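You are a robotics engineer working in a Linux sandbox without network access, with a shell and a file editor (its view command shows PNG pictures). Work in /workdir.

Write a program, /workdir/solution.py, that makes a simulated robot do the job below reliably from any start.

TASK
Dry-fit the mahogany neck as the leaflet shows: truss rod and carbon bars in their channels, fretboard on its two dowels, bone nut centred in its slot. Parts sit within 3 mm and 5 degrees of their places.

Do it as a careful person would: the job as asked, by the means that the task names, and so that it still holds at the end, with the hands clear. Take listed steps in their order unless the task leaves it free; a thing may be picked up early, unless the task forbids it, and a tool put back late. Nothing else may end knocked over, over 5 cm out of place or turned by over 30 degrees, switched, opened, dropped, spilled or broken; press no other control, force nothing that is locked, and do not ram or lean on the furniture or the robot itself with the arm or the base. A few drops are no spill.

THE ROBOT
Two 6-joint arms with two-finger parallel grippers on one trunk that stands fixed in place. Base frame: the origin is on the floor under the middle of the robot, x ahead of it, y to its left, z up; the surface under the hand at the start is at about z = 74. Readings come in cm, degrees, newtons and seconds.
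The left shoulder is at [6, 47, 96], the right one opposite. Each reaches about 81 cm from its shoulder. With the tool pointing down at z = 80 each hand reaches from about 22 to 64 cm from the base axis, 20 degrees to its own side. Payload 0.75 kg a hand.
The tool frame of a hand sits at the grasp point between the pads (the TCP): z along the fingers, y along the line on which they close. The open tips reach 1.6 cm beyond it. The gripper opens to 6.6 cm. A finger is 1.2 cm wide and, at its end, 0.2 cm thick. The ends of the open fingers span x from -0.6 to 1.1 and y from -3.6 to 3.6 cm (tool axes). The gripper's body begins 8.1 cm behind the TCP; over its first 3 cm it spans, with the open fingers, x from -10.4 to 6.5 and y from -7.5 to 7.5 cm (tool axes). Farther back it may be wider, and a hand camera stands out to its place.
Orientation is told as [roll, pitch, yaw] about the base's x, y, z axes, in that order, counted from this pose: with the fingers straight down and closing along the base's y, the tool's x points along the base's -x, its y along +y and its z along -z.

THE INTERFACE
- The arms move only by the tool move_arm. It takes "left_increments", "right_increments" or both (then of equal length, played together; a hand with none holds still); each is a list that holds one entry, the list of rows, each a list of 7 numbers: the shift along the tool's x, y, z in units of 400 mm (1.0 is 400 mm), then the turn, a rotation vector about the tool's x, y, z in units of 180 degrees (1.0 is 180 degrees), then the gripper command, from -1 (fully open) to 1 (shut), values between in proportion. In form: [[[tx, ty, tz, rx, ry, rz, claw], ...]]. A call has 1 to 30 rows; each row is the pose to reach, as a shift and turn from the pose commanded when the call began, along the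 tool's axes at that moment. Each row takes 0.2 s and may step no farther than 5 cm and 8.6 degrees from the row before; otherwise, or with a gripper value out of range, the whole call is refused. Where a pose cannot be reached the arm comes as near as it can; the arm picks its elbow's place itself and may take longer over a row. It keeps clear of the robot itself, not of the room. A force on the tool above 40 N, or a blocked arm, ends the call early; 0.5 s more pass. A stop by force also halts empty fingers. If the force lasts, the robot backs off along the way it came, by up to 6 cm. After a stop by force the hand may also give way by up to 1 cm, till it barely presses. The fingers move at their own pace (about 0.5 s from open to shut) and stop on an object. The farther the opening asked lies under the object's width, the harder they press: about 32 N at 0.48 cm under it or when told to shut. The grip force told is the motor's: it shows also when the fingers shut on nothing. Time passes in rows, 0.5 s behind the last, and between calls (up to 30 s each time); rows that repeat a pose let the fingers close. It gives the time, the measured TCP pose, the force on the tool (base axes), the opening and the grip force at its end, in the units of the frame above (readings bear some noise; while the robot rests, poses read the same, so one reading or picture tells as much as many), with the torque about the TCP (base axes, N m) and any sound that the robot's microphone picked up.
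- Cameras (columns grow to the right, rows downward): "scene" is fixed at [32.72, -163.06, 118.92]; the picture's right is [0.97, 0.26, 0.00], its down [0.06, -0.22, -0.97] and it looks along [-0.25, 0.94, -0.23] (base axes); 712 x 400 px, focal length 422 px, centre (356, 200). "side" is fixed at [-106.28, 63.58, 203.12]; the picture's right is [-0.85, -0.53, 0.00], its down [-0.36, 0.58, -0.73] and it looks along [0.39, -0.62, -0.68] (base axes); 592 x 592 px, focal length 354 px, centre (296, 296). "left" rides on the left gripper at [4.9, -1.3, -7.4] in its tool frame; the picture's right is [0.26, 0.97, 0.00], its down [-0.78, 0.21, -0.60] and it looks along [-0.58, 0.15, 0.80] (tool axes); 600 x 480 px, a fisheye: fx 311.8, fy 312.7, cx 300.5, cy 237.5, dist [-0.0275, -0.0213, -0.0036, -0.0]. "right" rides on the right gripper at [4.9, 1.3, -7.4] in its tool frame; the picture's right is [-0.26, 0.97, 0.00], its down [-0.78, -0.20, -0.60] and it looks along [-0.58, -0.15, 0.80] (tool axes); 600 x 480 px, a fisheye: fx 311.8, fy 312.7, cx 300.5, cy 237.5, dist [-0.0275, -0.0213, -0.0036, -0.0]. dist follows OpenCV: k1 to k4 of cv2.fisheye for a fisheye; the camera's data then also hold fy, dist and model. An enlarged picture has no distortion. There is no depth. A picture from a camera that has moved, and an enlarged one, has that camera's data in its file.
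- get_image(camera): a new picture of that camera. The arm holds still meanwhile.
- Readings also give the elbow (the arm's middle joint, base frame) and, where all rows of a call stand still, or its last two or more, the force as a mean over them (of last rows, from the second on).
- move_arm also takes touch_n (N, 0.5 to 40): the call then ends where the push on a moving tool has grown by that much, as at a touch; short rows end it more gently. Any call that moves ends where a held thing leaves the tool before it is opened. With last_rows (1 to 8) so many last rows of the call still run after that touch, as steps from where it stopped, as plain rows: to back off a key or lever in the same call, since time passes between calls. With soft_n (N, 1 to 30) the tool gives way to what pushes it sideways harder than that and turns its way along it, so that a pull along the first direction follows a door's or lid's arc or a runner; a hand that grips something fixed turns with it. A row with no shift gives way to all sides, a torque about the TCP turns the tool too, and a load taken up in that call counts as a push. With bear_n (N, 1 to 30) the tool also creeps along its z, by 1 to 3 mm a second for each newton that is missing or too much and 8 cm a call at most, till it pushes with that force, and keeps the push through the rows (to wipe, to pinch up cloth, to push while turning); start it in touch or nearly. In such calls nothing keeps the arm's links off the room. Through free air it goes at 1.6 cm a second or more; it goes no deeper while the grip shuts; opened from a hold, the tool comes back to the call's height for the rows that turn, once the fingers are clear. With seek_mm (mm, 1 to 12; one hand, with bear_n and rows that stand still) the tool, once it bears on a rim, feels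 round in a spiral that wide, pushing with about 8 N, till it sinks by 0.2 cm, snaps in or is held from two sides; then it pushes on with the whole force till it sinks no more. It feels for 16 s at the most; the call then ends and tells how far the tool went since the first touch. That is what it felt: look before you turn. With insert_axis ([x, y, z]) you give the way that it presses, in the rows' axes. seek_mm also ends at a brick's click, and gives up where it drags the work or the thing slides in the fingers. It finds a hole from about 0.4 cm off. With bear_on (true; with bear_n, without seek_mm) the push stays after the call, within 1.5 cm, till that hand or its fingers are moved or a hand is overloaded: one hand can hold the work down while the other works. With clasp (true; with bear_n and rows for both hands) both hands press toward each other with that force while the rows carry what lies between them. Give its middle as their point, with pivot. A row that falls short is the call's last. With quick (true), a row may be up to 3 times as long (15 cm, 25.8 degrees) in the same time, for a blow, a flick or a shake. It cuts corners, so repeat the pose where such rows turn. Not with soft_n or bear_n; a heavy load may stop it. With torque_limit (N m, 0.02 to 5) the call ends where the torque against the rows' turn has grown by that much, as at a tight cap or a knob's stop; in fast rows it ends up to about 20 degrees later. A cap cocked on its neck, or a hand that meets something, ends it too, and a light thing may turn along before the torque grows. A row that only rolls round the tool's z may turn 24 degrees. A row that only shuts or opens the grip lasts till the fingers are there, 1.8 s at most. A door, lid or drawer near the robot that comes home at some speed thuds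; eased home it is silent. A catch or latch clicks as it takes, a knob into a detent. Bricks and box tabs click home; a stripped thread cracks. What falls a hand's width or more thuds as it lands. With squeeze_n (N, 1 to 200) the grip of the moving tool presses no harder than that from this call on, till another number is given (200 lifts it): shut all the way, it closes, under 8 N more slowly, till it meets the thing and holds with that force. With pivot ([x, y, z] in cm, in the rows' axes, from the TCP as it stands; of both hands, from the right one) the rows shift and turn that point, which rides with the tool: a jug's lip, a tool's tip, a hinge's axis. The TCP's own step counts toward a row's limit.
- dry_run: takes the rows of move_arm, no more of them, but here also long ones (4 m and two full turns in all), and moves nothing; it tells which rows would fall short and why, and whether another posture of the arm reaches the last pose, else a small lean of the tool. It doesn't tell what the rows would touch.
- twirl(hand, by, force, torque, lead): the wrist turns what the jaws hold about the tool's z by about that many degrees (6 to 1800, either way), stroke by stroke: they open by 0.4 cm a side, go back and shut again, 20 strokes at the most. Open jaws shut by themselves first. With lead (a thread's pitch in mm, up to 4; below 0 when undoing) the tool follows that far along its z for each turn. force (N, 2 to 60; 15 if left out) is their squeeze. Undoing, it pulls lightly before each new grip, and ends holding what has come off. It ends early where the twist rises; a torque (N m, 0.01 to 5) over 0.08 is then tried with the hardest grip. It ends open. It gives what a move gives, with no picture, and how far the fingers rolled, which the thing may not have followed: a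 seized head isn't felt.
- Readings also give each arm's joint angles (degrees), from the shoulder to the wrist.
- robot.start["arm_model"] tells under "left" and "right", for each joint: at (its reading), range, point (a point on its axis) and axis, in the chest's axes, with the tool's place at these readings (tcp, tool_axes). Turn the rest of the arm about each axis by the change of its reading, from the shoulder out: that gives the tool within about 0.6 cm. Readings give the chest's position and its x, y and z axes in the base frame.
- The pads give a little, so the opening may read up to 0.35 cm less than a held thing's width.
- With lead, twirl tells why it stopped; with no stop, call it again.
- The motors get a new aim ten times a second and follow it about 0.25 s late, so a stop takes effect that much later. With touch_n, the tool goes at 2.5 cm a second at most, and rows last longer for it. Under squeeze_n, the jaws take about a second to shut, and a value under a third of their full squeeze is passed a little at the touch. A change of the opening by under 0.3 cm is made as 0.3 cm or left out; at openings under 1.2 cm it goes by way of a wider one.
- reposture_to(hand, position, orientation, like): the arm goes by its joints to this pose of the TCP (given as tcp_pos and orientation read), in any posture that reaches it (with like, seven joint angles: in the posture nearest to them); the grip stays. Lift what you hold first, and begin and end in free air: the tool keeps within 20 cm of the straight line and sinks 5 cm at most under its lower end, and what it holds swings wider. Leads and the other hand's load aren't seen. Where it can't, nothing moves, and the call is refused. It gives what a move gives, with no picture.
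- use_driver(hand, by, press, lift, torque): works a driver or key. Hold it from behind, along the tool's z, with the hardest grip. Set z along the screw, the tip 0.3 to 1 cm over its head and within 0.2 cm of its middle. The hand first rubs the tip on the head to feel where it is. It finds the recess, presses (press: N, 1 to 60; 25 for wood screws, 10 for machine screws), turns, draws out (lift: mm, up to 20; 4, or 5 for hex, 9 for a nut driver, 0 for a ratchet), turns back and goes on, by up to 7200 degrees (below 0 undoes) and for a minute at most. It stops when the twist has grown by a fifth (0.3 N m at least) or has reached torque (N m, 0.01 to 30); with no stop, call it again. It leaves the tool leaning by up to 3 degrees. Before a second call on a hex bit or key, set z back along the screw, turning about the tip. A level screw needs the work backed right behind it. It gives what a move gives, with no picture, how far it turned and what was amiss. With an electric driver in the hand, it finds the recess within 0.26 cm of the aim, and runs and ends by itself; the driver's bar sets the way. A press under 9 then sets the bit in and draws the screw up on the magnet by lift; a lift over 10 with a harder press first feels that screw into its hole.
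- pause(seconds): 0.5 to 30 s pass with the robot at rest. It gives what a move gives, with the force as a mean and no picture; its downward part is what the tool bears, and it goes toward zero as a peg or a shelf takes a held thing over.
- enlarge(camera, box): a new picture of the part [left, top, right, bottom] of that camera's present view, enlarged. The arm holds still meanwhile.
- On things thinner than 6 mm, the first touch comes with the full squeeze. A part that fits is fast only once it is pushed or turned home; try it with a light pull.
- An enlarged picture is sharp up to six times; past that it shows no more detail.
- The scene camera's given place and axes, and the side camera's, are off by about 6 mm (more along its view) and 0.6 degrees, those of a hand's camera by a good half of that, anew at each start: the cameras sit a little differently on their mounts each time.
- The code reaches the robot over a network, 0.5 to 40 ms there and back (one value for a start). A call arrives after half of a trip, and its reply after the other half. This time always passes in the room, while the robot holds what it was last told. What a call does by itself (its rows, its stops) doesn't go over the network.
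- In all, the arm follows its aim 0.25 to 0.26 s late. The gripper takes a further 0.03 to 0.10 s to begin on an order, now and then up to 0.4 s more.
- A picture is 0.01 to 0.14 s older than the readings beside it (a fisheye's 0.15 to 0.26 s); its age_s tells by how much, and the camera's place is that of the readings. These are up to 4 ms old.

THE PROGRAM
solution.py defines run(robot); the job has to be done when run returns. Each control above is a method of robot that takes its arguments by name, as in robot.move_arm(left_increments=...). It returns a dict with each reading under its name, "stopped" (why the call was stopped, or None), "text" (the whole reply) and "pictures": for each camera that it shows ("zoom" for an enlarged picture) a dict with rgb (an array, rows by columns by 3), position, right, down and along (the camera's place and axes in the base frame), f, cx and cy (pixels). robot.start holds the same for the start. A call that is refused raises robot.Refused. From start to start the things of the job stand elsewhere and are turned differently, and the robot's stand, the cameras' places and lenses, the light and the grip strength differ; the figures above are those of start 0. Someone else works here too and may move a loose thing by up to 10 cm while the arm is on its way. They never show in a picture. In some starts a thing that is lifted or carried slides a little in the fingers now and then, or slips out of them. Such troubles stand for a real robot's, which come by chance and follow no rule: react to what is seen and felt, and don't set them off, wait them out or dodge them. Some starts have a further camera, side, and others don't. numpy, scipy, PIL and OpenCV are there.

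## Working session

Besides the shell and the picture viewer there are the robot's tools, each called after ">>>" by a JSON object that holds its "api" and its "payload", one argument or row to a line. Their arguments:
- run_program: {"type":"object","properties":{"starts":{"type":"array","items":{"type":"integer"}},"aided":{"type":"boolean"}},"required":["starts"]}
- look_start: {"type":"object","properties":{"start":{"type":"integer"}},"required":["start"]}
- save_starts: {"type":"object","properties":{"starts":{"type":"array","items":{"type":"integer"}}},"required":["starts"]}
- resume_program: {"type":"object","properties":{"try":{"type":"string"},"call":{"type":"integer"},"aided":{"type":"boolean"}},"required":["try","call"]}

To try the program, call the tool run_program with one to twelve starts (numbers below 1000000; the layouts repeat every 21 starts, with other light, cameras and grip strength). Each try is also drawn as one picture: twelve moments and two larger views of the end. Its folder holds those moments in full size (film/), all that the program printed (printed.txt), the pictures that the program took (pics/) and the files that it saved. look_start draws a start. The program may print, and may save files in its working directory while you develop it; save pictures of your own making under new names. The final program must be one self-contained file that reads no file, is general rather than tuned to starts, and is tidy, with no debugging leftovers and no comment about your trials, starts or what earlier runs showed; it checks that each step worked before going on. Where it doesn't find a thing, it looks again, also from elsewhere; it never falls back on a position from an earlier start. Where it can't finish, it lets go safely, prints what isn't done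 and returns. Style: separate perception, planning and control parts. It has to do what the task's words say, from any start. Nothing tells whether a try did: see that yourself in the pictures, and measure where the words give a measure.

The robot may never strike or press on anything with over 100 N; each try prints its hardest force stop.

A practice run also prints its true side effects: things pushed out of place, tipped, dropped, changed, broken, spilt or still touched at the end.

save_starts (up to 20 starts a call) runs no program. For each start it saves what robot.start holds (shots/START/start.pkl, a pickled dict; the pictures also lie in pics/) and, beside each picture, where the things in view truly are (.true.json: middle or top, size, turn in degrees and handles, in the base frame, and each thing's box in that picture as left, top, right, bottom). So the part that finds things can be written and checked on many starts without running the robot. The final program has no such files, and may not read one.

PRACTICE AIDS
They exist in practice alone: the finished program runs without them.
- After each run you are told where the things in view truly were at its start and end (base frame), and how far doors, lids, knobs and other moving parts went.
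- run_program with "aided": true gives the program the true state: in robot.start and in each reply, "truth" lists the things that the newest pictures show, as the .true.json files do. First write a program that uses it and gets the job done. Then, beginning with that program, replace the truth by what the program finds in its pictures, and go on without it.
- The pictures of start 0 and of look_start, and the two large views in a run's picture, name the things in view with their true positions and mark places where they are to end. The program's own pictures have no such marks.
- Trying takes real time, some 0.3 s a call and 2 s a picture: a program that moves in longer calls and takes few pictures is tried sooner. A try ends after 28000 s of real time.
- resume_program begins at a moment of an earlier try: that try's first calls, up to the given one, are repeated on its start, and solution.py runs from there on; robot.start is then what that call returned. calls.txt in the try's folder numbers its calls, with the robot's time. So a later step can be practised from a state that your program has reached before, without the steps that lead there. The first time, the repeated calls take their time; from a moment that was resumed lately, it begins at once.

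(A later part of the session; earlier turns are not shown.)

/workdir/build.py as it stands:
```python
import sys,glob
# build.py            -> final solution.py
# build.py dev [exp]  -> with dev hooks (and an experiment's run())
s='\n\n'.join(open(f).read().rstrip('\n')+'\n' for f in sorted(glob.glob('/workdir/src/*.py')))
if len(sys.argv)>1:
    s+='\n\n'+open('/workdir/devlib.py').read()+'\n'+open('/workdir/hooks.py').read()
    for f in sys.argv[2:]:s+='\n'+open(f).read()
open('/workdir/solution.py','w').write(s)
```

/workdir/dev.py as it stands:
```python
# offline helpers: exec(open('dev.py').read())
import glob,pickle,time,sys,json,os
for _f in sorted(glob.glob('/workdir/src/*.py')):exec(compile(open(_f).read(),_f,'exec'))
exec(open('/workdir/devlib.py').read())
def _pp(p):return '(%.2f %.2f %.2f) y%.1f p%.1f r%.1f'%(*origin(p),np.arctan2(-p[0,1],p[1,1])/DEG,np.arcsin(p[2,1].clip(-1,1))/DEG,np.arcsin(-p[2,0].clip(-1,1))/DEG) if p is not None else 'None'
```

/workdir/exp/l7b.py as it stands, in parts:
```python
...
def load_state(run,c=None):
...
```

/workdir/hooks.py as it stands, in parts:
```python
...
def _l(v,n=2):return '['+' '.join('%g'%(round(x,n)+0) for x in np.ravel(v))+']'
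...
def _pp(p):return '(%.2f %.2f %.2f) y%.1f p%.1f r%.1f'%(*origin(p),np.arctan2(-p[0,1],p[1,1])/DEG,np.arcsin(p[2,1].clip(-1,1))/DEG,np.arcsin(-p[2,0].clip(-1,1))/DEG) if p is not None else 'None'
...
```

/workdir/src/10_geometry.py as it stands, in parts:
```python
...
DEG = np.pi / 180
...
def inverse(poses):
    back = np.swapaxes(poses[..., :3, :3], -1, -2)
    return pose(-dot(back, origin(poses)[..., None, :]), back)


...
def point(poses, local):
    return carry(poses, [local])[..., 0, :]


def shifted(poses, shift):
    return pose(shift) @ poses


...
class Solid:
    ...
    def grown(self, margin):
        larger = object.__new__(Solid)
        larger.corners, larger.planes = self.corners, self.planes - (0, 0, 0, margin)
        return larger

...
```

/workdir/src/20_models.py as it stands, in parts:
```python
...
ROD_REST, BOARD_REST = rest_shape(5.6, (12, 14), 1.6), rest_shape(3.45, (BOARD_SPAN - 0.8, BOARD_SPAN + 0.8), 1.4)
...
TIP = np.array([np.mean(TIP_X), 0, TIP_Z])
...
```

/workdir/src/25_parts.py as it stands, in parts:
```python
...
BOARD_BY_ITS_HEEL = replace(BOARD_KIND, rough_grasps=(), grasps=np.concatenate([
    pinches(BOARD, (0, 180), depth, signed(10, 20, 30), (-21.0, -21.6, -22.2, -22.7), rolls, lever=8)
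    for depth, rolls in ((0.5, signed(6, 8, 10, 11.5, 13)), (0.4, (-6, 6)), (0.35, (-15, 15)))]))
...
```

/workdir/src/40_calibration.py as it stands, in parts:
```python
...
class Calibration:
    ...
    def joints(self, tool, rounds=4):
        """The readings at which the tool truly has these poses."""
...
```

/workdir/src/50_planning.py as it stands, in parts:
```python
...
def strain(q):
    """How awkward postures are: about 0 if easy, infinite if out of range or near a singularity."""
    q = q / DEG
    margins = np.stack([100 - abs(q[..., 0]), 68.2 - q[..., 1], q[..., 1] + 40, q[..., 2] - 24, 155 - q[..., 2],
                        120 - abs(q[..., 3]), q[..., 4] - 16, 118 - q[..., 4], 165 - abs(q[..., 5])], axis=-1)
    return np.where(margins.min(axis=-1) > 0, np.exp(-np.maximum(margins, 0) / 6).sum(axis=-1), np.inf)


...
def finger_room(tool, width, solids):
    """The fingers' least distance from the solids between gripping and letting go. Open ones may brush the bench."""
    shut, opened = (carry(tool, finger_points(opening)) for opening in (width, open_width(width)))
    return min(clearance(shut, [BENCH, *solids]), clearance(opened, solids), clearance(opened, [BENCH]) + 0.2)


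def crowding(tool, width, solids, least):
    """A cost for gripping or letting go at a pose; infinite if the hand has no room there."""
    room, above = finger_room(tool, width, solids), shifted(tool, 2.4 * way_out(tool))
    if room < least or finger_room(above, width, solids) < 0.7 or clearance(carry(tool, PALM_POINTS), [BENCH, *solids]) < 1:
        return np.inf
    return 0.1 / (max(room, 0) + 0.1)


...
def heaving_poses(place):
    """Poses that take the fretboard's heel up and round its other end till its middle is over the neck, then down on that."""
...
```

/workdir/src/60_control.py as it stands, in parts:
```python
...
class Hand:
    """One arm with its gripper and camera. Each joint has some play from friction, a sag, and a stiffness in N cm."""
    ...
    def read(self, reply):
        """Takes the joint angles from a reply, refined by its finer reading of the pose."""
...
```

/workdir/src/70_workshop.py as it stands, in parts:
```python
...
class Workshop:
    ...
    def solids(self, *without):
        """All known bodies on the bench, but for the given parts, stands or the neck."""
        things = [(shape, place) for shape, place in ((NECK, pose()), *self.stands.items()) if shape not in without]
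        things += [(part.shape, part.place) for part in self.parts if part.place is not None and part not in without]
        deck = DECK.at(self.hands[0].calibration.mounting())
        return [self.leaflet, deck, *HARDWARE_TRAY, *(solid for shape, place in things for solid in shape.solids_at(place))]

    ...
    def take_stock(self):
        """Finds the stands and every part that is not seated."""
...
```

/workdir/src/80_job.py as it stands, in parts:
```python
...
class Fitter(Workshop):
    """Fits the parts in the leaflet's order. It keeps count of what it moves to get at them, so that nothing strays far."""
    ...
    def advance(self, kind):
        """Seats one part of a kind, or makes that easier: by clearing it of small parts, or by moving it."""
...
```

```bash
cd /workdir; awk '/^\[2[5-9][0-9] |^\[[34][0-9][0-9] |Setb/' runs/045_start232/out.txt | grep -v -E '  look |cand (nut|dowel)|found nut|inspect nut' | sed -n '/fretboard/,$p' | cut -c1-200 | head -60
```

```text
[260 c888 1910s] measure fretboard sup 0.88/1974 x 0.83/1215 (10.85 2.20 1.64) y1.9 p0.1 r1.4 d [-0.01 0.3 0][0.1 -0.1 -0.8] w 6.57 T[10.8 2.2 1.7] y2 t0
[261 c888 1911s] plan nut left cost 2.6 tip [-0.15 -1.27 0.49] z [0.13 -0.34 -0.93] y [0.99 0 0.14] q [-27 64 42 -16 64 90] [-59 32 108 38 42 -79] to (-20.00 12.00 0.60) y90.0
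[265 c903 1937s] measure nut sup 0.95/357 x 0.85/117 (7.09 11.19 0.53) y-13.9 p-0.2 r0.2 d [0 -0.02 -0.08][-0.4 1.1 -0.2] w 1.52 T[7.1 11.2 0.6] y-14 t0
[266 c908 1942s] gripped 0.37 27N
[270 c924 1984s] measure nut sup 0.70/279 x 0.54/96 (-20.16 12.33 2.38) y89.2 p-4.3 r-0.6 d [0.1 0.02 -0.27][0.2 -4.2 -0.2] w 0.37 T[-20.2 12.4 2.3] y90 t3
[275 c962 2047s] measure fretboard sup 0.89/1777 x 0.84/1095 (10.19 2.56 1.64) y4.0 p0.1 r1.3 d [0.16 0.42 0.01][0 -0.1 -1.2] w 6.57 T[10.2 2.6 1.7] y4 t0
[276 c962 2049s] plan fretboard left cost 3.1 tip [-0.03 9.56 -0.77] z [0.09 -0.5 -0.86] y [0.99 0 0.1] q [-22 66 42 -26 60 83] [-44 42 90 -39 32 91] to (-12.94 -9.16 1.90) y-4.4
[280 c977 2069s] measure fretboard sup 0.91/2481 x 0.90/1398 (10.15 2.55 1.60) y4.0 p0.1 r0.6 d [-0.04 -0.01 -0.04][0 -0.7 0] w 5.77 T[10.2 2.6 1.7] y4 t0
[281 c984 2077s] gripped 4.68 27N
[285 c1001 2331s] measure fretboard sup 0.83/2627 x 0.80/1885 (-13.07 -8.87 3.61) y-3.5 p5.9 r-2.2 d [0.1 -0.04 -1.02][5.4 -2.2 1] w 4.68 T[-13 -8.8 3.5] y-3 t7
[286 c1008 2369s] plan fretboard right cost 0.9 tip [0 0.47 -0.03] z [0 0.34 -0.94] y [1 0 0] q [47 42 86 20 36 128] [38 62 42 17 62 123] to (0.00 -8.54 3.40) y-0.0
[290 c1026 2393s] measure fretboard sup 0.91/2464 x 0.92/1476 (-12.88 -9.20 2.06) y-4.3 p-0.1 r0.1 d [0.06 -0.04 0.16][-0.1 0.1 0.1] w 6.60 T[-12.9 -9.1 1.9] y-4 t0
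[291 c1038 2407s] gripped 4.96 27N
[295 c1051 2431s] measure fretboard sup 0.92/1291 x 0.89/754 (-0.03 -8.84 5.19) y0.4 p-1.3 r0.7 d [0.02 0.06 0.03][0.6 0 0.4] w 4.96 T[-0.1 -8.8 5.1] y0 t1
[299 c1070 2468s] measure fretboard sup 0.84/1266 x 0.78/735 (-0.13 -8.76 4.51) y-0.3 p1.5 r-0.9 d [-0.04 -0.27 -0.27][2.5 -0.2 -0.3] w 4.96 T[-0.1 -8.7 4.5] y0 t2
[303 c1090 2502s] measure fretboard sup 0.92/1254 x 0.87/706 (-0.17 -8.49 4.59) y-1.4 p0.2 r0.3 d [-0.01 0.03 -0.04][1.8 -0.1 -1.3] w 4.96 T[-0.2 -8.4 4.5] y-1 t0
[304 c1102 2531s] HALT right row 7 (right hand): the held thing left the tool; the commanded pose is now the meas [3.7, 2.1, 0.1] [] tip [-0.01 -7.86 5.25]
Setback: the right arm stopped: stopped in row 7 (right hand): the held thing left the tool; the commanded pose is now the measured one.
[323 c1212 2692s]   cand fretboard 1.54 q0.97/3189 (6.23 -9.08 1.39) y1.0 p-0.4 r26.0 
[324 c1212 2692s] found fretboard (6.23 -9.08 1.39) y1.0 p-0.4 r26.0
[349 c1341 2885s]   cand fretboard 1.55 q0.94/3107 (5.74 -9.07 1.49) y0.1 p-0.5 r30.6 
[350 c1341 2885s] found fretboard (5.74 -9.07 1.49) y0.1 p-0.5 r30.6
[375 c1464 3069s]   cand fretboard 1.44 q0.92/3124 (5.46 -9.11 1.64) y0.2 p-0.4 r32.8 
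[376 c1464 3069s] found fretboard (5.46 -9.11 1.64) y0.2 p-0.4 r32.8
[401 c1594 3269s]   cand fretboard 1.35 q0.92/3065 (5.20 -9.14 1.74) y0.2 p-0.5 r35.7 
[402 c1594 3269s] found fretboard (5.20 -9.14 1.74) y0.2 p-0.5 r35.7
[408 c1604 3310s] plan fretboard NONE
Setback: the fretboard is out of reach.
[427 c1706 3433s]   cand fretboard 1.49 q0.94/3110 (5.19 -9.16 1.70) y0.2 p-0.5 r36.0 
[428 c1706 3433s] found fretboard (5.19 -9.16 1.70) y0.2 p-0.5 r36.0
[434 c1715 3475s] plan fretboard NONE
Setback: the fretboard is out of reach.
[453 c1818 3602s]   cand fretboard 1.48 q0.95/3232 (5.19 -9.16 1.69) y0.2 p-0.5 r36.0 
[454 c1818 3602s] found fretboard (5.19 -9.16 1.69) y0.2 p-0.5 r36.0
[460 c1828 3646s] plan fretboard NONE
Setback: the fretboard is out of reach.
[479 c1934 3795s]   cand fretboard 1.31 q0.90/2891 (5.19 -9.16 1.73) y0.2 p-0.5 r35.7 
[480 c1934 3795s] found fretboard (5.19 -9.16 1.73) y0.2 p-0.5 r35.7
[486 c1943 3836s] plan fretboard NONE
Setback: the fretboard is out of reach.
[486 c1946 3841s] END
```

```bash
cd /workdir; export OPENBLAS_NUM_THREADS=1; for s in 259 280 301; do echo == $s; grep -E 'fretboard' runs/045_start$s/out.txt | grep -v cand | cut -c1-190 | head -9; done; ls runs/045_start259/dbg | grep -E 'state|survey' | tr '\n' ' '; ls runs/045_start259
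```

```text
== 259
[ 31 c135 339s] found fretboard (11.91 -13.23 1.64) y3.8 p0.0 r1.6
[216 c729 1669s] measure fretboard sup 0.89/375 x 0.93/207 (10.41 -14.35 1.83) y-1.6 p0.1 r1.2 d [-0.06 0.4 0.19][0.1 -0.4 0.9] w 3.00 T[10.5 -14.4 1.7] y-2 t0
[219 c744 1687s] measure fretboard sup 0.22/186 x 0.21/92 (9.52 -14.26 2.46) y-9.3 p0.2 r1.2 d [0.56 -0.02 0.63][0 0 -1.8] w 6.57 T[11.7 -14.1 1.7] y-14 t0
Setback: the fretboard is not where it should be.
[239 c853 1857s] found fretboard (11.72 -14.11 1.69) y-14.1 p-0.0 r0.0
[245 c862 1894s] plan fretboard NONE
[266 c976 2069s] found fretboard (10.98 -13.92 1.63) y-15.7 p0.1 r1.9
[272 c986 2107s] plan fretboard NONE
[273 c986 2107s] plan fretboard NONE
== 280
[ 28 c123 288s] found fretboard (11.92 -13.25 1.64) y3.8 p-0.0 r1.3
[217 c807 1772s] found fretboard (11.91 -13.29 1.71) y3.8 p-0.0 r0.0
[303 c1157 2430s] found fretboard (11.94 -13.32 1.66) y3.7 p0.1 r4.2
[354 c1358 2808s] found fretboard (11.92 -13.22 1.67) y3.7 p0.0 r1.4
[372 c1405 2905s] measure fretboard sup 0.98/403 x 1.00/229 (10.29 -14.47 1.66) y-2.1 p0.0 r1.1 d [-0.18 0.27 -0.01][0 -0.4 0.5] w 2.98 T[10.3 -14.4 1.7] y-2 t0
[375 c1423 2927s] measure fretboard sup 1.00/440 x 1.00/255 (9.29 -14.19 1.72) y-6.5 p0.1 r1.1 d [0.33 0.16 0.06][0.1 0 1.2] w 6.55 T[9.3 -14.2 1.7] y-6 t0
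[378 c1439 2945s] measure fretboard sup 0.99/386 x 1.00/223 (9.15 -14.19 1.71) y-7.3 p0.1 r1.1 d [0.15 -0.03 -0.01][0 0.1 0.4] w 6.57 T[9.1 -14.1 1.7] y-7 t0
[379 c1439 2946s] plan fretboard right cost 12.4 tip [0 -21.6 -0.82] z [0.26 0 -0.97] y [0.97 0 0.26] q [-3 66 37 -3 65 98] [7 31 104 -19 36 145] to (-0.00 -11.01 3.50) y-31.1
[381 c1443 2952s] measure fretboard sup 0.98/809 x 0.98/595 (9.14 -14.25 1.59) y-7.4 p0.3 r0.7 d [-0.01 -0.06 -0.12][0.1 -0.4 -0.1] w 6.57 T[9.1 -14.1 1.7] y-7 t0
== 301
[ 30 c128 305s] found fretboard (11.92 -13.24 1.65) y3.8 p-0.0 r1.2
[228 c807 1786s] measure fretboard sup 0.76/382 x 0.86/220 (10.39 -14.31 1.83) y-1.9 p0.1 r1.1 d [0.07 0.43 0.18][0.1 -0.1 1.3] w 2.99 T[10.5 -14.4 1.7] y-2 t0
[231 c826 1808s] measure fretboard sup 0.90/352 x 0.99/228 (10.64 -13.99 1.79) y-10.9 p0.1 r1.1 d [1.65 0.21 -0.04][0.1 0 -3.3] w 6.55 T[10.7 -14.1 1.7] y-11 t0
[234 c845 1833s] measure fretboard sup 0.85/281 x 0.98/146 (10.39 -14.00 1.74) y-12.4 p0.1 r1.1 d [0.14 -0.03 -0.06][-0.1 0 0.2] w 6.58 T[10.4 -14 1.7] y-12 t0
[235 c845 1840s] plan fretboard right cost 11.6 tip [-0.01 -22.36 -0.73] z [0.2 0.17 -0.97] y [0.98 0 0.2] q [-7 66 36 8 68 95] [9 26 115 -8 27 148] to (0.00 -8.79 3.50) y-41.0
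[237 c849 1847s] measure fretboard sup 0.99/685 x 0.98/525 (10.33 -13.91 1.74) y-12.4 p0.2 r0.7 d [-0.06 0.09 0][0 -0.4 0] w 6.58 T[10.4 -14 1.7] y-12 t0
[260 c976 2043s] found fretboard (-1.07 -7.08 3.44) y-33.8 p-0.2 r0.3
[266 c985 2091s] plan fretboard right cost 1.7 tip [-0.01 0.47 -0.16] z [0.05 0.34 -0.94] y [1 0 0.05] q [21 53 60 10 52 141] [16 64 39 17 71 103] to (0.00 -8.54 3.40) y-0.0
[270 c1001 2114s] measure fretboard sup 0.94/2007 x 0.94/1187 (-1.06 -7.08 3.45) y-33.8 p-0.1 r0.3 d [0.01 0 0.01][0.1 -0.1 0.1] w 6.10 T[-1.1 -7.1 3.4] y-34 t0
state_1098.pkl state_1212.pkl state_1329.pkl state_164.pkl state_278.pkl state_443.pkl state_549.pkl state_646.pkl state_715.pkl state_729.pkl state_862.pkl state_986.pkl survey1.pkl survey2.pkl survey3.pkl survey4.pkl survey5.pkl survey6.pkl calls.txt
dbg
film
film.png
out.txt
pics
printed.txt
solution.py
```

```bash
cd /workdir; export OPENBLAS_NUM_THREADS=1; cat > exp/q3.py <<'E'
exec(open('/workdir/exp/l7b.py').read().split("if __name__")[0])
for run,c in (('045_start259',862),('045_start259',986)):
    w=load_state(run,c);b=w.parts[5];P=b.place;h=w.hands[0]
    print(_pp(P),'rest',_pp(w.stands.get(BOARD_REST)),'heel',point(P,(0,-23.5,0)),'head',point(P,(0,23.5,0)))
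    S=[s.grown(.2) for s in w.solids(b)];G=BOARD_BY_ITS_HEEL.grasps
    for nm,Q in (('start',P),('end',heaving_poses(P)[-1])):
        T=shifted(Q@G['tool'],.05*Z*(nm=='end'));q=h.calibration.joints(T);ok=np.isfinite(strain(q))
        r=np.array([finger_room(t,wd,S) for t,wd in zip(T,G['width'])]);cr=np.array([np.isfinite(crowding(t,wd,S,.06 if nm=='start' else .02)) for t,wd in zip(T,G['width'])])
        print(nm,_pp(Q),'reach',ok.sum(),'room',(r>.06).sum(),'crowd',cr.sum(),'both',(ok&cr).sum(),'of',len(G))
        if nm=='start':A=ok&cr;best=np.argsort(-np.where(ok,r,-9))[:4];print([(point(G['tool'][i],TIP).round(1).tolist(),G['tool'][i][:3,2].round(2).tolist(),round(r[i],2)) for i in best])
        else:
            print('common',(A&ok&cr).sum())
            for i in np.flatnonzero(A)[:6]:print('  ',(q[i]/DEG).round(),round(r[i],2),cr[i])
E
python3 exp/q3.py
```

```text
(11.72 -14.11 1.69) y-14.1 p-0.0 r0.0 rest (10.42 -14.35 0.00) y-1.6 p0.0 r-0.0 heel [  5.987 -36.905   1.695] head [17.446  8.677  1.681]
start (11.72 -14.11 1.69) y-14.1 p-0.0 r0.0 reach 57 room 393 crowd 377 both 2 of 840
[([-0.0, -22.2, -0.6], [0.19, 0.34, -0.92], np.float64(0.12)), ([-0.0, -22.2, -0.7], [0.21, 0.34, -0.92], np.float64(0.12)), ([0.0, -22.7, -0.9], [0.22, 0.0, -0.97], np.float64(0.11)), ([-0.0, -22.4, -0.7], [0.2, 0.17, -0.97], np.float64(0.1))]
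end (0.00 -7.07 3.50) y-47.9 p0.0 r-0.0 reach 638 room 840 crowd 840 both 638 of 840
common 0
   [ 20.  28. 110. -22.  41. 176.] 0.72 True
   [ 17.  24. 117. -16.  27. 169.] 0.52 True
(10.98 -13.92 1.63) y-15.7 p0.1 r1.9 rest (10.42 -14.35 0.00) y-1.6 p0.0 r-0.0 heel [  4.623 -36.546   1.606] head [17.343  8.7    1.648]
start (10.98 -13.92 1.63) y-15.7 p0.1 r1.9 reach 121 room 120 crowd 118 both 0 of 840
[([0.0, -22.7, -0.8], [0.2, 0.0, -0.98], np.float64(-0.13)), ([0.0, -22.7, -0.8], [0.2, -0.0, -0.98], np.float64(-0.13)), ([-0.0, -23.0, -0.8], [0.22, -0.17, -0.96], np.float64(-0.15)), ([0.0, -22.7, -0.9], [0.22, 0.0, -0.97], np.float64(-0.16))]
end (-0.00 -7.17 3.50) y-47.5 p0.0 r-0.0 reach 641 room 838 crowd 840 both 641 of 840
common 0
```

View /workdir/runs/045_start232/film.png

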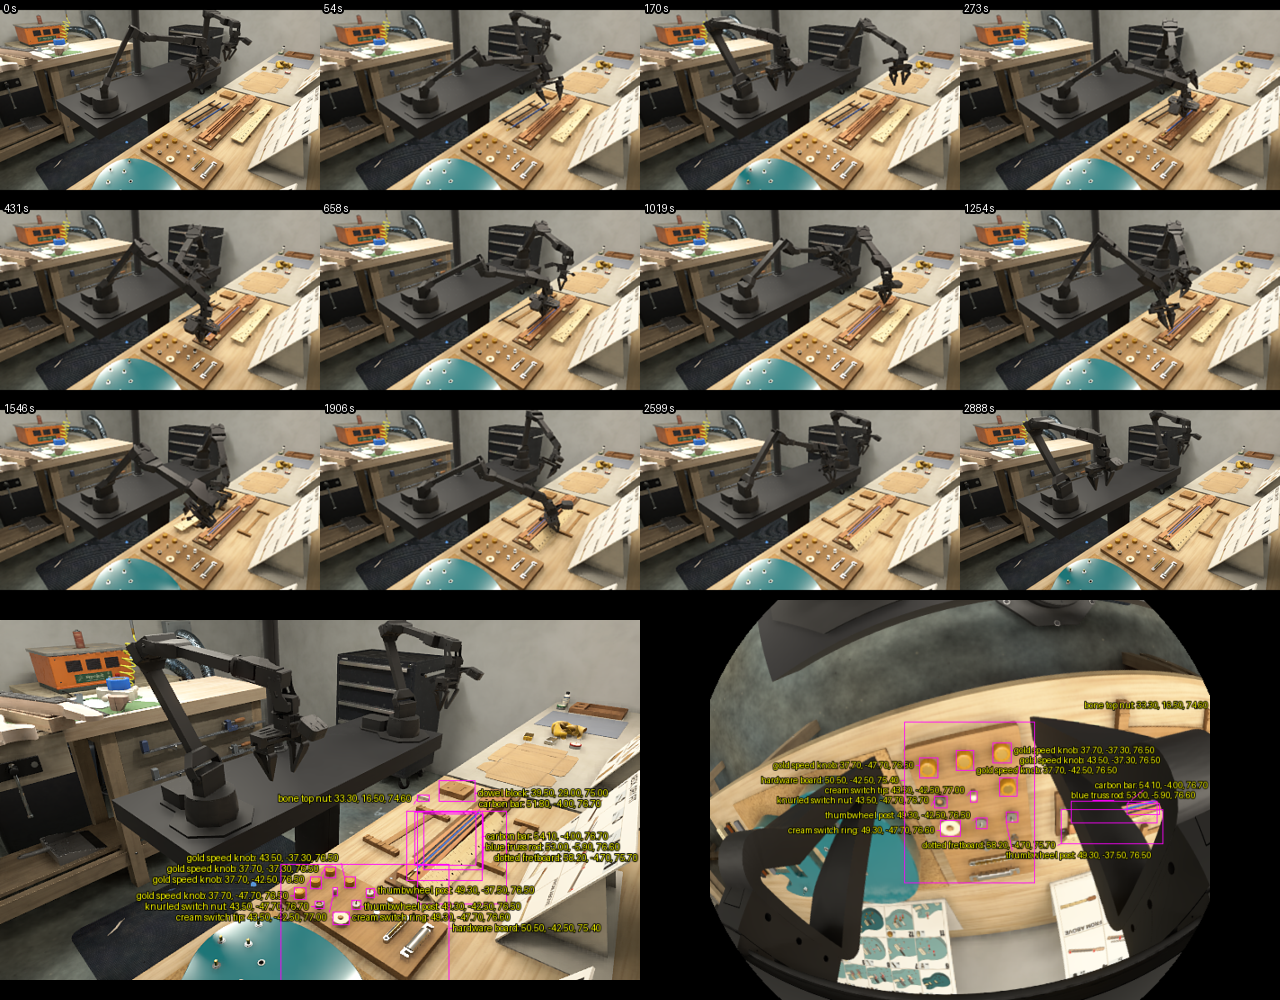

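```bash
cd /workdir; for s in 232 211 218; do echo == $s; n=$(grep -n 'held thing left' runs/045_start$s/out.txt | head -1 | cut -d: -f1); sed -n "$((n-24)),$((n))p" runs/045_start$s/out.txt | grep -v '  look ' | sed -E 's/ sup [0-9./]+ x [0-9./]+//' | cut -c1-230; done
```

```text
== 232
[285 c1001 2331s] measure fretboard (-13.07 -8.87 3.61) y-3.5 p5.9 r-2.2 d [0.1 -0.04 -1.02][5.4 -2.2 1] w 4.68 T[-13 -8.8 3.5] y-3 t7
      land 12/-44 36/21 15/24 6/23
[286 c1008 2369s] plan fretboard right cost 0.9 tip [0 0.47 -0.03] z [0 0.34 -0.94] y [1 0 0] q [47 42 86 20 36 128] [38 62 42 17 62 123] to (0.00 -8.54 3.40) y-0.0
[290 c1026 2393s] measure fretboard (-12.88 -9.20 2.06) y-4.3 p-0.1 r0.1 d [0.06 -0.04 0.16][-0.1 0.1 0.1] w 6.60 T[-12.9 -9.1 1.9] y-4 t0
      land 11/-25 54/41 8/-13 5/-6      land 8/-9 10/6 6/7 10/5 6/-7 6/-13 6/-2
[291 c1038 2407s] gripped 4.96 27N
[295 c1051 2431s] measure fretboard (-0.03 -8.84 5.19) y0.4 p-1.3 r0.7 d [0.02 0.06 0.03][0.6 0 0.4] w 4.96 T[-0.1 -8.8 5.1] y0 t1
      land 13/-77 43/-40 39/-13 20/-56 21/-18 12/-34 13/-37 11/-31
[299 c1070 2468s] measure fretboard (-0.13 -8.76 4.51) y-0.3 p1.5 r-0.9 d [-0.04 -0.27 -0.27][2.5 -0.2 -0.3] w 4.96 T[-0.1 -8.7 4.5] y0 t2
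      land 7/7 21/-8 46/15 30/-71 24/-16 17/47 26/77 22/-90 17/36
[303 c1090 2502s] measure fretboard (-0.17 -8.49 4.59) y-1.4 p0.2 r0.3 d [-0.01 0.03 -0.04][1.8 -0.1 -1.3] w 4.96 T[-0.2 -8.4 4.5] y-1 t0
      land 45/-226 19/117 19/107 21/-6 24/96 92/-341 36/94 29/-75 19/83 24/-49 27/117
[304 c1102 2531s] HALT right row 7 (right hand): the held thing left the tool; the commanded pose is now the meas [3.7, 2.1, 0.1] [] tip [-0.01 -7.86 5.25]
== 211
[222 c797 1846s] measure fretboard (-12.92 -9.27 2.07) y-5.1 p-0.1 r0.3 d [0.03 -0.1 0.17][-0.1 0.3 -0.8] w 6.60 T[-12.9 -9.2 1.9] y-5 t0
      land 18/-15 49/-2 7/16 11/15 8/-5      land 12/-2 21/30 9/-13 10/-11 18/-22 15/-8 19/-11 10/-11 8/-4
[223 c812 1861s] gripped 4.96 33N
[227 c825 1884s] measure fretboard (-0.18 -8.69 5.28) y0.1 p-1.2 r0.5 d [-0.04 0.04 0.02][0.6 0 0.5] w 4.96 T[-0.2 -8.7 5.2] y0 t1
      land 28/-37 38/-49 49/22 14/-42 20/6
[231 c841 1913s] measure fretboard (-0.21 -8.72 4.41) y-0.8 p0.6 r-0.4 d [-0.01 -0.26 -0.19][1.9 0.1 -0.6] w 4.94 T[-0.2 -8.7 4.3] y-1 t1
      land 18/-73 38/-74 41/49 23/18 10/-14
[235 c857 1946s] measure fretboard (-0.20 -8.56 4.51) y-0.4 p-2.3 r-1.1 d [-0.04 -0.09 -0.16][-1.2 -0.4 -0.4] w 4.95 T[-0.1 -8.6 4.5] y-1 t3
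      land 14/-61 40/-17 22/58 16/44 16/14
[239 c873 1969s] measure fretboard (-0.19 -8.45 4.81) y-0.1 p0.4 r0.0 d [-0.01 0.02 0.05][1.6 -0.2 -0.1] w 4.94 T[-0.1 -8.5 4.8] y0 t0
      land 22/-80 12/70 18/71 16/-73 29/-95 14/89 35/59 7/-34 40/20 19/-65 21/61
[240 c884 1995s] HALT right row 8 (right hand): the held thing left the tool; the commanded pose is now the meas [-5.6, -4.1, 0.0] [] tip [-0.18 -7.92 4.03]
== 218
      land 48/-29 26/24 7/-12 20/12 19/-12 20/14 11/11 11/8 9/-13 4/-17
[266 c916 2012s] hover [-0.05 -0.23 0.24] [0 -0.23 0.32] [-0.03 -0.24 0.2]
[270 c929 2038s] measure fretboard (-0.09 -8.41 3.94) y0.2 p-0.9 r-1.2 d [0.01 -0.01 -0.01][0.5 0.1 0] w 5.01 T[-0.1 -8.6 3.9] y0 t2
[271 c929 2038s] OFFSETS [-0.17 0.13 0.25] [-0.01 0.14 0.88] [-0.09 0.12 0.49]
[275 c942 2068s] measure fretboard (0.10 -8.39 3.66) y-0.0 p-0.0 r-1.7 d [-0.01 -0.02 -0.01][0.5 -0.2 0] w 5.01 T[0.1 -8.5 3.6] y0 t2
[276 c942 2068s] OFFSETS [0.11 0.15 0.29] [0.11 0.15 0.3] [0.11 0.15 0.18]
[280 c955 2097s] measure fretboard (0.12 -8.37 3.69) y-0.0 p0.1 r-1.8 d [-0.04 0 0.05][0 -0.1 0] w 5.01 T[0.1 -8.5 3.6] y0 t2
[281 c955 2097s] OFFSETS [0.13 0.18 0.38] [0.13 0.18 0.28] [0.13 0.18 0.22]
[285 c968 2125s] measure fretboard (0.14 -8.36 3.65) y0.0 p0.3 r-1.7 d [0.01 -0.01 -0.03][0.1 0 0] w 5.01 T[0.1 -8.5 3.6] y0 t2
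[286 c968 2125s] OFFSETS [0.15 0.18 0.39] [0.15 0.18 0.2] [0.15 0.18 0.18]
[287 c968 2125s] OFFSETS [0.15 0.18 0.39] [0.15 0.18 0.2] [0.15 0.18 0.18]
      land 11/-31 95/-186 6/-38
[288 c974 2139s] HALT right row 2 (right hand): the held thing left the tool; the commanded pose is now the meas [-1.4, -0.9, -0.8] [] tip [-0.07 -9.09 5.07]
```

```bash
cd /workdir; grep -E 'fretboard|HALT|gripped' runs/045_start220/out.txt | grep -v cand | sed -E 's/ sup [0-9./]+ x [0-9./]+//' | cut -c1-170 | head -24; grep -E 'truss' runs/045_start220/out.txt | grep -v cand | sed -E 's/ sup [0-9./]+ x [0-9./]+//' | cut -c1-170 | head -14
```

```text
[ 26 c119 276s] found fretboard (12.09 -4.66 1.65) y-1.4 p0.0 r0.0
[ 53 c172 676s] gripped 0.55 24N
[ 73 c285 887s] found fretboard (12.10 -4.68 1.65) y-1.5 p0.0 r0.0
[100 c334 1108s] gripped 0.55 24N
[101 c335 1109s] HALT right row 5 (right hand): the held thing left the tool; the commanded pose is now the meas [-1.2, -0.3, -1.7] [] tip [-8.62 -7.66 2.94]
[121 c443 1269s] found fretboard (12.11 -4.68 1.67) y-1.5 p-0.0 r0.0
[148 c497 1401s] gripped 0.55 24N
[149 c499 1403s] HALT right row 4 (right hand): the held thing left the tool; the commanded pose is now the meas [0.7, 1.0, 0.5] [] tip [-7.41 -8.15 6.23]
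[169 c605 1555s] found fretboard (12.08 -4.65 1.64) y-1.5 p-0.0 r0.9
[196 c661 1696s] gripped 0.55 25N
[226 c757 1835s] gripped 0.39 24N
[254 c853 1984s] gripped 0.39 24N
[282 c950 2160s] gripped 0.47 24N
[304 c1020 2311s] gripped 0.47 24N
[321 c1072 2406s] plan fretboard right cost 0.8 tip [0 0.47 -0.03] z [0 0.34 -0.94] y [1 0 0] q [19 61 47 23 67 106] [20 35 96 29 46 94] to (0.00 -8.54 3.40) y-0.0
[325 c1089 2438s] measure fretboard (12.09 -4.65 1.69) y-1.4 p-0.0 r0.1 d [0.01 0 0.05][0 -0.8 0] w 6.59 T[12.1 -4.7 1.7] y-1 t0
[326 c1095 2446s] gripped 4.95 24N
[330 c1108 2467s] measure fretboard (-0.36 -8.48 5.57) y0.3 p-1.6 r0.7 d [-0.02 -0.01 0.02][0.2 0.3 0] w 4.95 T[-0.4 -8.6 5.5] y0 t2
[334 c1122 2487s] measure fretboard (-0.29 -8.46 4.56) y-0.2 p-1.0 r-0.5 d [-0.01 0 -0.02][0 0 0] w 4.95 T[-0.3 -8.6 4.5] y0 t1
[339 c1141 2526s] measure fretboard (-0.16 -8.38 3.73) y0.0 p-0.7 r-0.2 d [0.01 0.02 0.01][0.6 0.2 -0.1] w 4.95 T[-0.2 -8.5 3.7] y0 t1
[344 c1153 2555s] measure fretboard (-0.10 -8.37 3.45) y0.1 p-0.1 r-0.0 d [0.03 0.01 -0.01][0.5 0.1 0] w 4.95 T[-0.1 -8.5 3.4] y0 t1
[349 c1168 2572s] measure fretboard (-0.12 -8.43 3.45) y-0.0 p-0.0 r0.2 d [-0.12 0.11 0.05][0 0.2 0] w 6.08 T[-0.1 -8.5 3.4] y0 t0
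[356 c1194 2606s] gripped 0.39 24N
[ 28 c119 377s] found truss rod (-11.05 -7.02 1.87) y-4.2 p-0.0 r-0.0
[ 48 c149 653s] plan truss rod right cost 0.3 tip [0 0 -0.02] z [0 0 -1] y [-1 0 0] q [38 29 109 2 43 -45] [26 38 88 2 55 -61] to (0.00 -10.38 2.65) y-0.0
[ 52 c165 670s] measure truss rod (-11.04 -6.93 1.86) y-4.3 p-0.0 r-0.2 d [0.01 0.09 -0.01][0 -0.2 0] w 3.39 T[-11 -7 1.8] y-4 t0
[ 53 c174 678s] DROP truss rod 2 0.7 tip [-0.66 -10.91 5.37]
[ 75 c285 923s] found truss rod (-8.51 -7.65 0.46) y-2.0 p0.0 r-0.2
[ 95 c314 1077s] plan truss rod right cost 0.4 tip [0 0 -0.02] z [0 0 -1] y [-1 0 0] q [35 32 105 2 43 -50] [26 38 88 2 55 -61] to (0.00 -10.38 2.65) y-0.0
[ 99 c330 1103s] measure truss rod (-8.51 -7.58 0.44) y-2.0 p-0.0 r-0.4 d [0 0.07 -0.01][-0.1 -0.2 0] w 3.35 T[-8.5 -7.7 0.4] y-2 t0
[123 c443 1281s] found truss rod (-8.44 -7.68 0.47) y-2.3 p-0.0 r-0.4
[143 c473 1371s] plan truss rod right cost 0.4 tip [0 0 -0.02] z [0 0 -1] y [-1 0 0] q [35 32 105 2 43 -50] [26 38 88 2 55 -61] to (0.00 -10.38 2.65) y-0.0
[147 c489 1392s] measure truss rod (-8.43 -7.68 0.45) y-2.3 p-0.0 r-0.7 d [0.01 0 -0.01][0 -0.3 0] w 3.35 T[-8.4 -7.7 0.4] y-2 t0
[171 c605 1574s] found truss rod (-8.50 -7.78 0.43) y-2.6 p-0.1 r-1.0
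[191 c635 1668s] plan truss rod right cost 0.5 tip [0 0 -0.02] z [0 0 -1] y [-1 0 0] q [35 32 105 1 42 -49] [26 38 88 2 54 -61] to (0.00 -10.38 2.65) y-0.0
[195 c651 1686s] measure truss rod (-8.50 -7.71 0.45) y-2.6 p-0.0 r-1.5 d [0 0.07 0.02][0 -0.5 0] w 3.39 T[-8.5 -7.8 0.4] y-3 t0
[200 c675 1718s] measure truss rod (-0.31 -11.09 5.47) y0.1 p-3.0 r1.1 d [0.03 -0.03 0.06][0.1 0.3 -0.1] w 0.55 T[-0.3 -11.2 5.4] y0 t3
```

```bash
cd /workdir; for r in $(ls -d runs/0[34]*_start{1,22,43,64,85,106,127,148,169,190,211,232} 2>/dev/null); do echo "== $r"; awk '/plan fretboard.*to \(0.00 -8.54/{f=1;print} f&&/land/{print} /plan nut/{f=0}' $r/out.txt | sed -E 's/^.*plan fretboard//' | cut -c1-150 | head -6; done
```

```text
== runs/033_start43
== runs/035_start1
== runs/036_start1
== runs/037_start64
 right cost 0.9 tip [0 0.47 -0.03] z [0 0.34 -0.94] y [1 0 0] q [47 42 85 20 37 128] [38 62 42 17 62 123] to (0.00 -8.54 3.40) y-0.0
 right cost 0.9 tip [0 0.47 -0.03] z [0 0.34 -0.94] y [1 0 0] q [45 44 81 22 41 122] [38 62 41 17 63 123] to (0.00 -8.54 3.40) y-0.0
      land 38/-8 51/-4 7/2      land 7/4
      land 16/-36 33/-63 27/-49 11/-40 11/-37 14/-54 16/-57 13/-45 13/-18
      land 31/-23 26/-57 31/-25 16/-21 6/-6 8/24 8/11
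== runs/038_start85
 right cost 0.9 tip [0 0.47 -0.03] z [0 0.34 -0.94] y [1 0 0] q [47 42 86 20 36 128] [38 62 41 17 63 123] to (0.00 -8.54 3.40) y-0.0
      land 20/-24 12/18 15/2 24/26 12/18 6/8      land 7/8 8/4
      land 20/-40 25/16 29/11 21/-32 18/-43 24/-31 34/-55 26/-12 19/-35 12/15
      land 18/6 9/15 9/-12 15/-28 10/-40 9/-21 7/-20 5/-3 7/-13 10/-13 3/11
== runs/039_start106
== runs/040_start1
== runs/042_start127
== runs/043_start148
 right cost 0.9 tip [0 0.47 -0.03] z [0 0.34 -0.94] y [1 0 0] q [47 42 85 20 36 129] [38 62 41 17 63 123] to (0.00 -8.54 3.40) y-0.0
 right cost 0.9 tip [0 0.47 -0.03] z [0 0.34 -0.94] y [1 0 0] q [46 43 82 20 39 132] [38 62 41 17 63 123] to (0.00 -8.54 3.40) y-0.0
      land 24/19 39/-16 8/12 6/-5      land 8/-4 12/8 16/24 8/11 10/-2
      land 9/-44 30/-71 36/64 28/9
      land 61/14 36/-55 16/14 13/18 15/38
 right cost 1.4 tip [0 0.47 -0.03] z [0 0.34 -0.94] y [1 0 0] q [46 43 86 7 22 128] [38 62 41 17 63 123] to (0.00 -8.54 3.40) y-0.0
== runs/044_start190
== runs/045_start211
 right cost 0.9 tip [0 0.47 -0.03] z [0 0.34 -0.94] y [1 0 0] q [47 42 86 20 36 128] [38 62 41 17 63 123] to (0.00 -8.54 3.40) y-0.0
      land 18/-15 49/-2 7/16 11/15 8/-5      land 12/-2 21/30 9/-13 10/-11 18/-22 15/-8 19/-11 10/-11 8/-4
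      land 28/-37 38/-49 49/22 14/-42 20/6
      land 18/-73 38/-74 41/49 23/18 10/-14
      land 14/-61 40/-17 22/58 16/44 16/14
      land 22/-80 12/70 18/71 16/-73 29/-95 14/89 35/59 7/-34 40/20 19/-65 21/61
== runs/045_start232
 right cost 0.9 tip [0 0.47 -0.03] z [0 0.34 -0.94] y [1 0 0] q [47 42 86 20 36 128] [38 62 42 17 62 123] to (0.00 -8.54 3.40) y-0.0
      land 11/-25 54/41 8/-13 5/-6      land 8/-9 10/6 6/7 10/5 6/-7 6/-13 6/-2
      land 13/-77 43/-40 39/-13 20/-56 21/-18 12/-34 13/-37 11/-31
      land 7/7 21/-8 46/15 30/-71 24/-16 17/47 26/77 22/-90 17/36
      land 45/-226 19/117 19/107 21/-6 24/96 92/-341 36/94 29/-75 19/83 24/-49 27/117
      land 16/-35 20/3 18/-20 18/-26 16/-6 15/-16 11/-9 10/-26 15/13 15/13 11/14 8/13
```

```bash
cd /workdir; sed -n '1072,1078p' runs/045_start232/calls.txt | cut -c1-400; ls runs/045_start232/dbg | grep state | tr '\n' ' '; ls runs/045_start211/dbg | grep state | tr '\n' ' '; python3 -c "
import pickle,numpy as np
s=pickle.load(open('runs/045_start232/dbg/start.pkl','rb'));print(s['arm_model']['right']['range'])"
```

```text
1072 1643.4 s move_arm
1073 1645.5 s move_arm
1074 1647.6 s move_arm
1075 1649.7 s move_arm
1076 1651.8 s move_arm
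1077 1653.9 s move_arm
1078 1656.1 s move_arm
state_1008.pkl state_1221.pkl state_1351.pkl state_145.pkl state_1473.pkl state_1604.pkl state_1715.pkl state_1828.pkl state_1943.pkl state_332.pkl state_527.pkl state_658.pkl state_736.pkl state_776.pkl state_861.pkl state_888.pkl state_931.pkl state_962.pkl state_1004.pkl state_1053.pkl state_1167.pkl state_147.pkl state_291.pkl state_386.pkl state_489.pkl state_559.pkl state_635.pkl state_660.pkl state_703.pkl state_729.pkl state_781.pkl [[-175.0, 175.0], [-104.0, 70.0], [0.0, 0.0], [2.0, 178.0], [-175.0, 175.0], [-105.0, 126.0], [-175.0, 175.0]]
```

```bash
cd /workdir; cat > exp/hov.py <<'E'
_n1=Hand.note
def _n2(self,kind,*a):
    if kind=='land' and self.held:
        c=self.linkage.inverse(self.command)
        print('L',a[0],'q',_l(self.q/DEG),'c-q',_l((c-self.q)/DEG),'miss',_l(a[1][0]),_l(a[1][1]));return
    _n1(self,kind,*a)
Hand.note=_n2
def _work(self):
    self.take_stock()
    try:self.advance(BOARD_KIND)
    except Trouble as e:print('Setback',e)
    return []
Fitter.work=_work
E
echo /workdir/runs/045_start211/dbg/state_781.pkl > resume.txt; python3 build.py dev exp/hov.py
```

```text
(no output)
```

>>> {"api": "resume_program", "payload": {
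  "try": "045_start211",
  "call": 781,
  "aided": true
}}

```text
start 211: the program ran to its end; ended at 1430 s after 118 calls; force stops 0; side effects: none; picture: runs/046_start211/film.png
truly, at the start (base frame, cm): blue truss rod middle [44.2, -4.9, 75.8], turned -94.0 degrees; carbon bar middle [35.9, -4.2, 75.7], turned -94.0 degrees; carbon bar middle [40.1, -4.5, 75.7], turned -94.0 degrees; dotted fretboard middle [64.9, 6.5, 75.7], turned -92.0 degrees; black dowel middle [31.3, 26.9, 74.9], turned 118.0 degrees; black dowel middle [29.8, 5.8, 74.9], turned -135.0 degrees; bone top nut middle [60.1, 15.7, 74.6], turned -104.0 degrees; rod rest middle [40.1, -4.5, 74.8], turned -94.0 degrees; dowel block middle [39.5, 29.0, 75.0], turned -90.0 degrees; mahogany neck middle [53.0, 4.6, 76.0], turned -90.0 degrees; gold speed knob middle [37.7, -37.3, 76.5], turned 90.0 degrees; gold speed knob middle [43.5, -37.3, 76.5], turned 90.0 degrees; thumbwheel post middle [49.3, -37.5, 76.5], turned 90.0 degrees; gold speed knob middle [37.7, -42.5, 76.5], turned 90.0 degrees; cream switch tip middle [43.5, -42.5, 77.0], turned 90.0 degrees; tailpiece stud middle [54.5, -37.5, 76.3], turned 90.0 degrees
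truly, at the end (base frame, cm): blue truss rod middle [53.0, -5.9, 76.6], turned -90.0 degrees; carbon bar middle [54.1, -3.9, 76.7], turned -90.0 degrees; carbon bar middle [51.8, -4.0, 76.7], turned -90.0 degrees; dotted fretboard middle [52.9, -4.1, 77.4], turned -90.0 degrees; bone top nut middle [33.1, 16.6, 74.6], turned 180.0 degrees; mahogany neck middle [53.0, 4.5, 76.0], turned -90.0 degrees; rod rest middle [40.0, -4.5, 74.8], turned -94.0 degrees; fretboard rest middle [64.9, 6.5, 74.7], turned -92.0 degrees; dowel block middle [39.5, 29.0, 75.0], turned -90.0 degrees; neck leaflet middle [82.3, -8.7, 87.3], turned -85.0 degrees; tailpiece stud middle [54.5, -37.5, 76.3], turned 90.0 degrees; thumbwheel post middle [49.3, -37.5, 76.5], turned 90.0 degrees; gold speed knob middle [43.5, -37.3, 76.5], turned 90.0 degrees; gold speed knob middle [37.7, -37.3, 76.5], turned 90.0 degrees; tailpiece stud middle [54.5, -42.5, 76.3], turned 90.0 degrees; thumbwheel post middle [49.3, -42.5, 76.5], turned 90.0 degrees
truly, parts that move: brown pickup box right lid wing turns from 90 (shut) to 0 (open) degrees: 0 at the start, 0 to 0 on the way, 0 at the end; brown pickup box lid flap turns from 90 (shut) to 0 (open) degrees: 0 at the start, 0 to 0 on the way, 0 at the end; brown pickup box lid turns from 90 (shut) to 0 (open) degrees: 0 at the start, 0 to 0 on the way, 0 at the end; brown pickup box right back ear turns from 90 (shut) to 0 (open) degrees: 0 at the start, 0 to 0 on the way, 0 at the end; brown pickup box left lid wing turns from 90 (shut) to 0 (open) degrees: 0 at the start, 0 to 0 on the way, 0 at the end
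```

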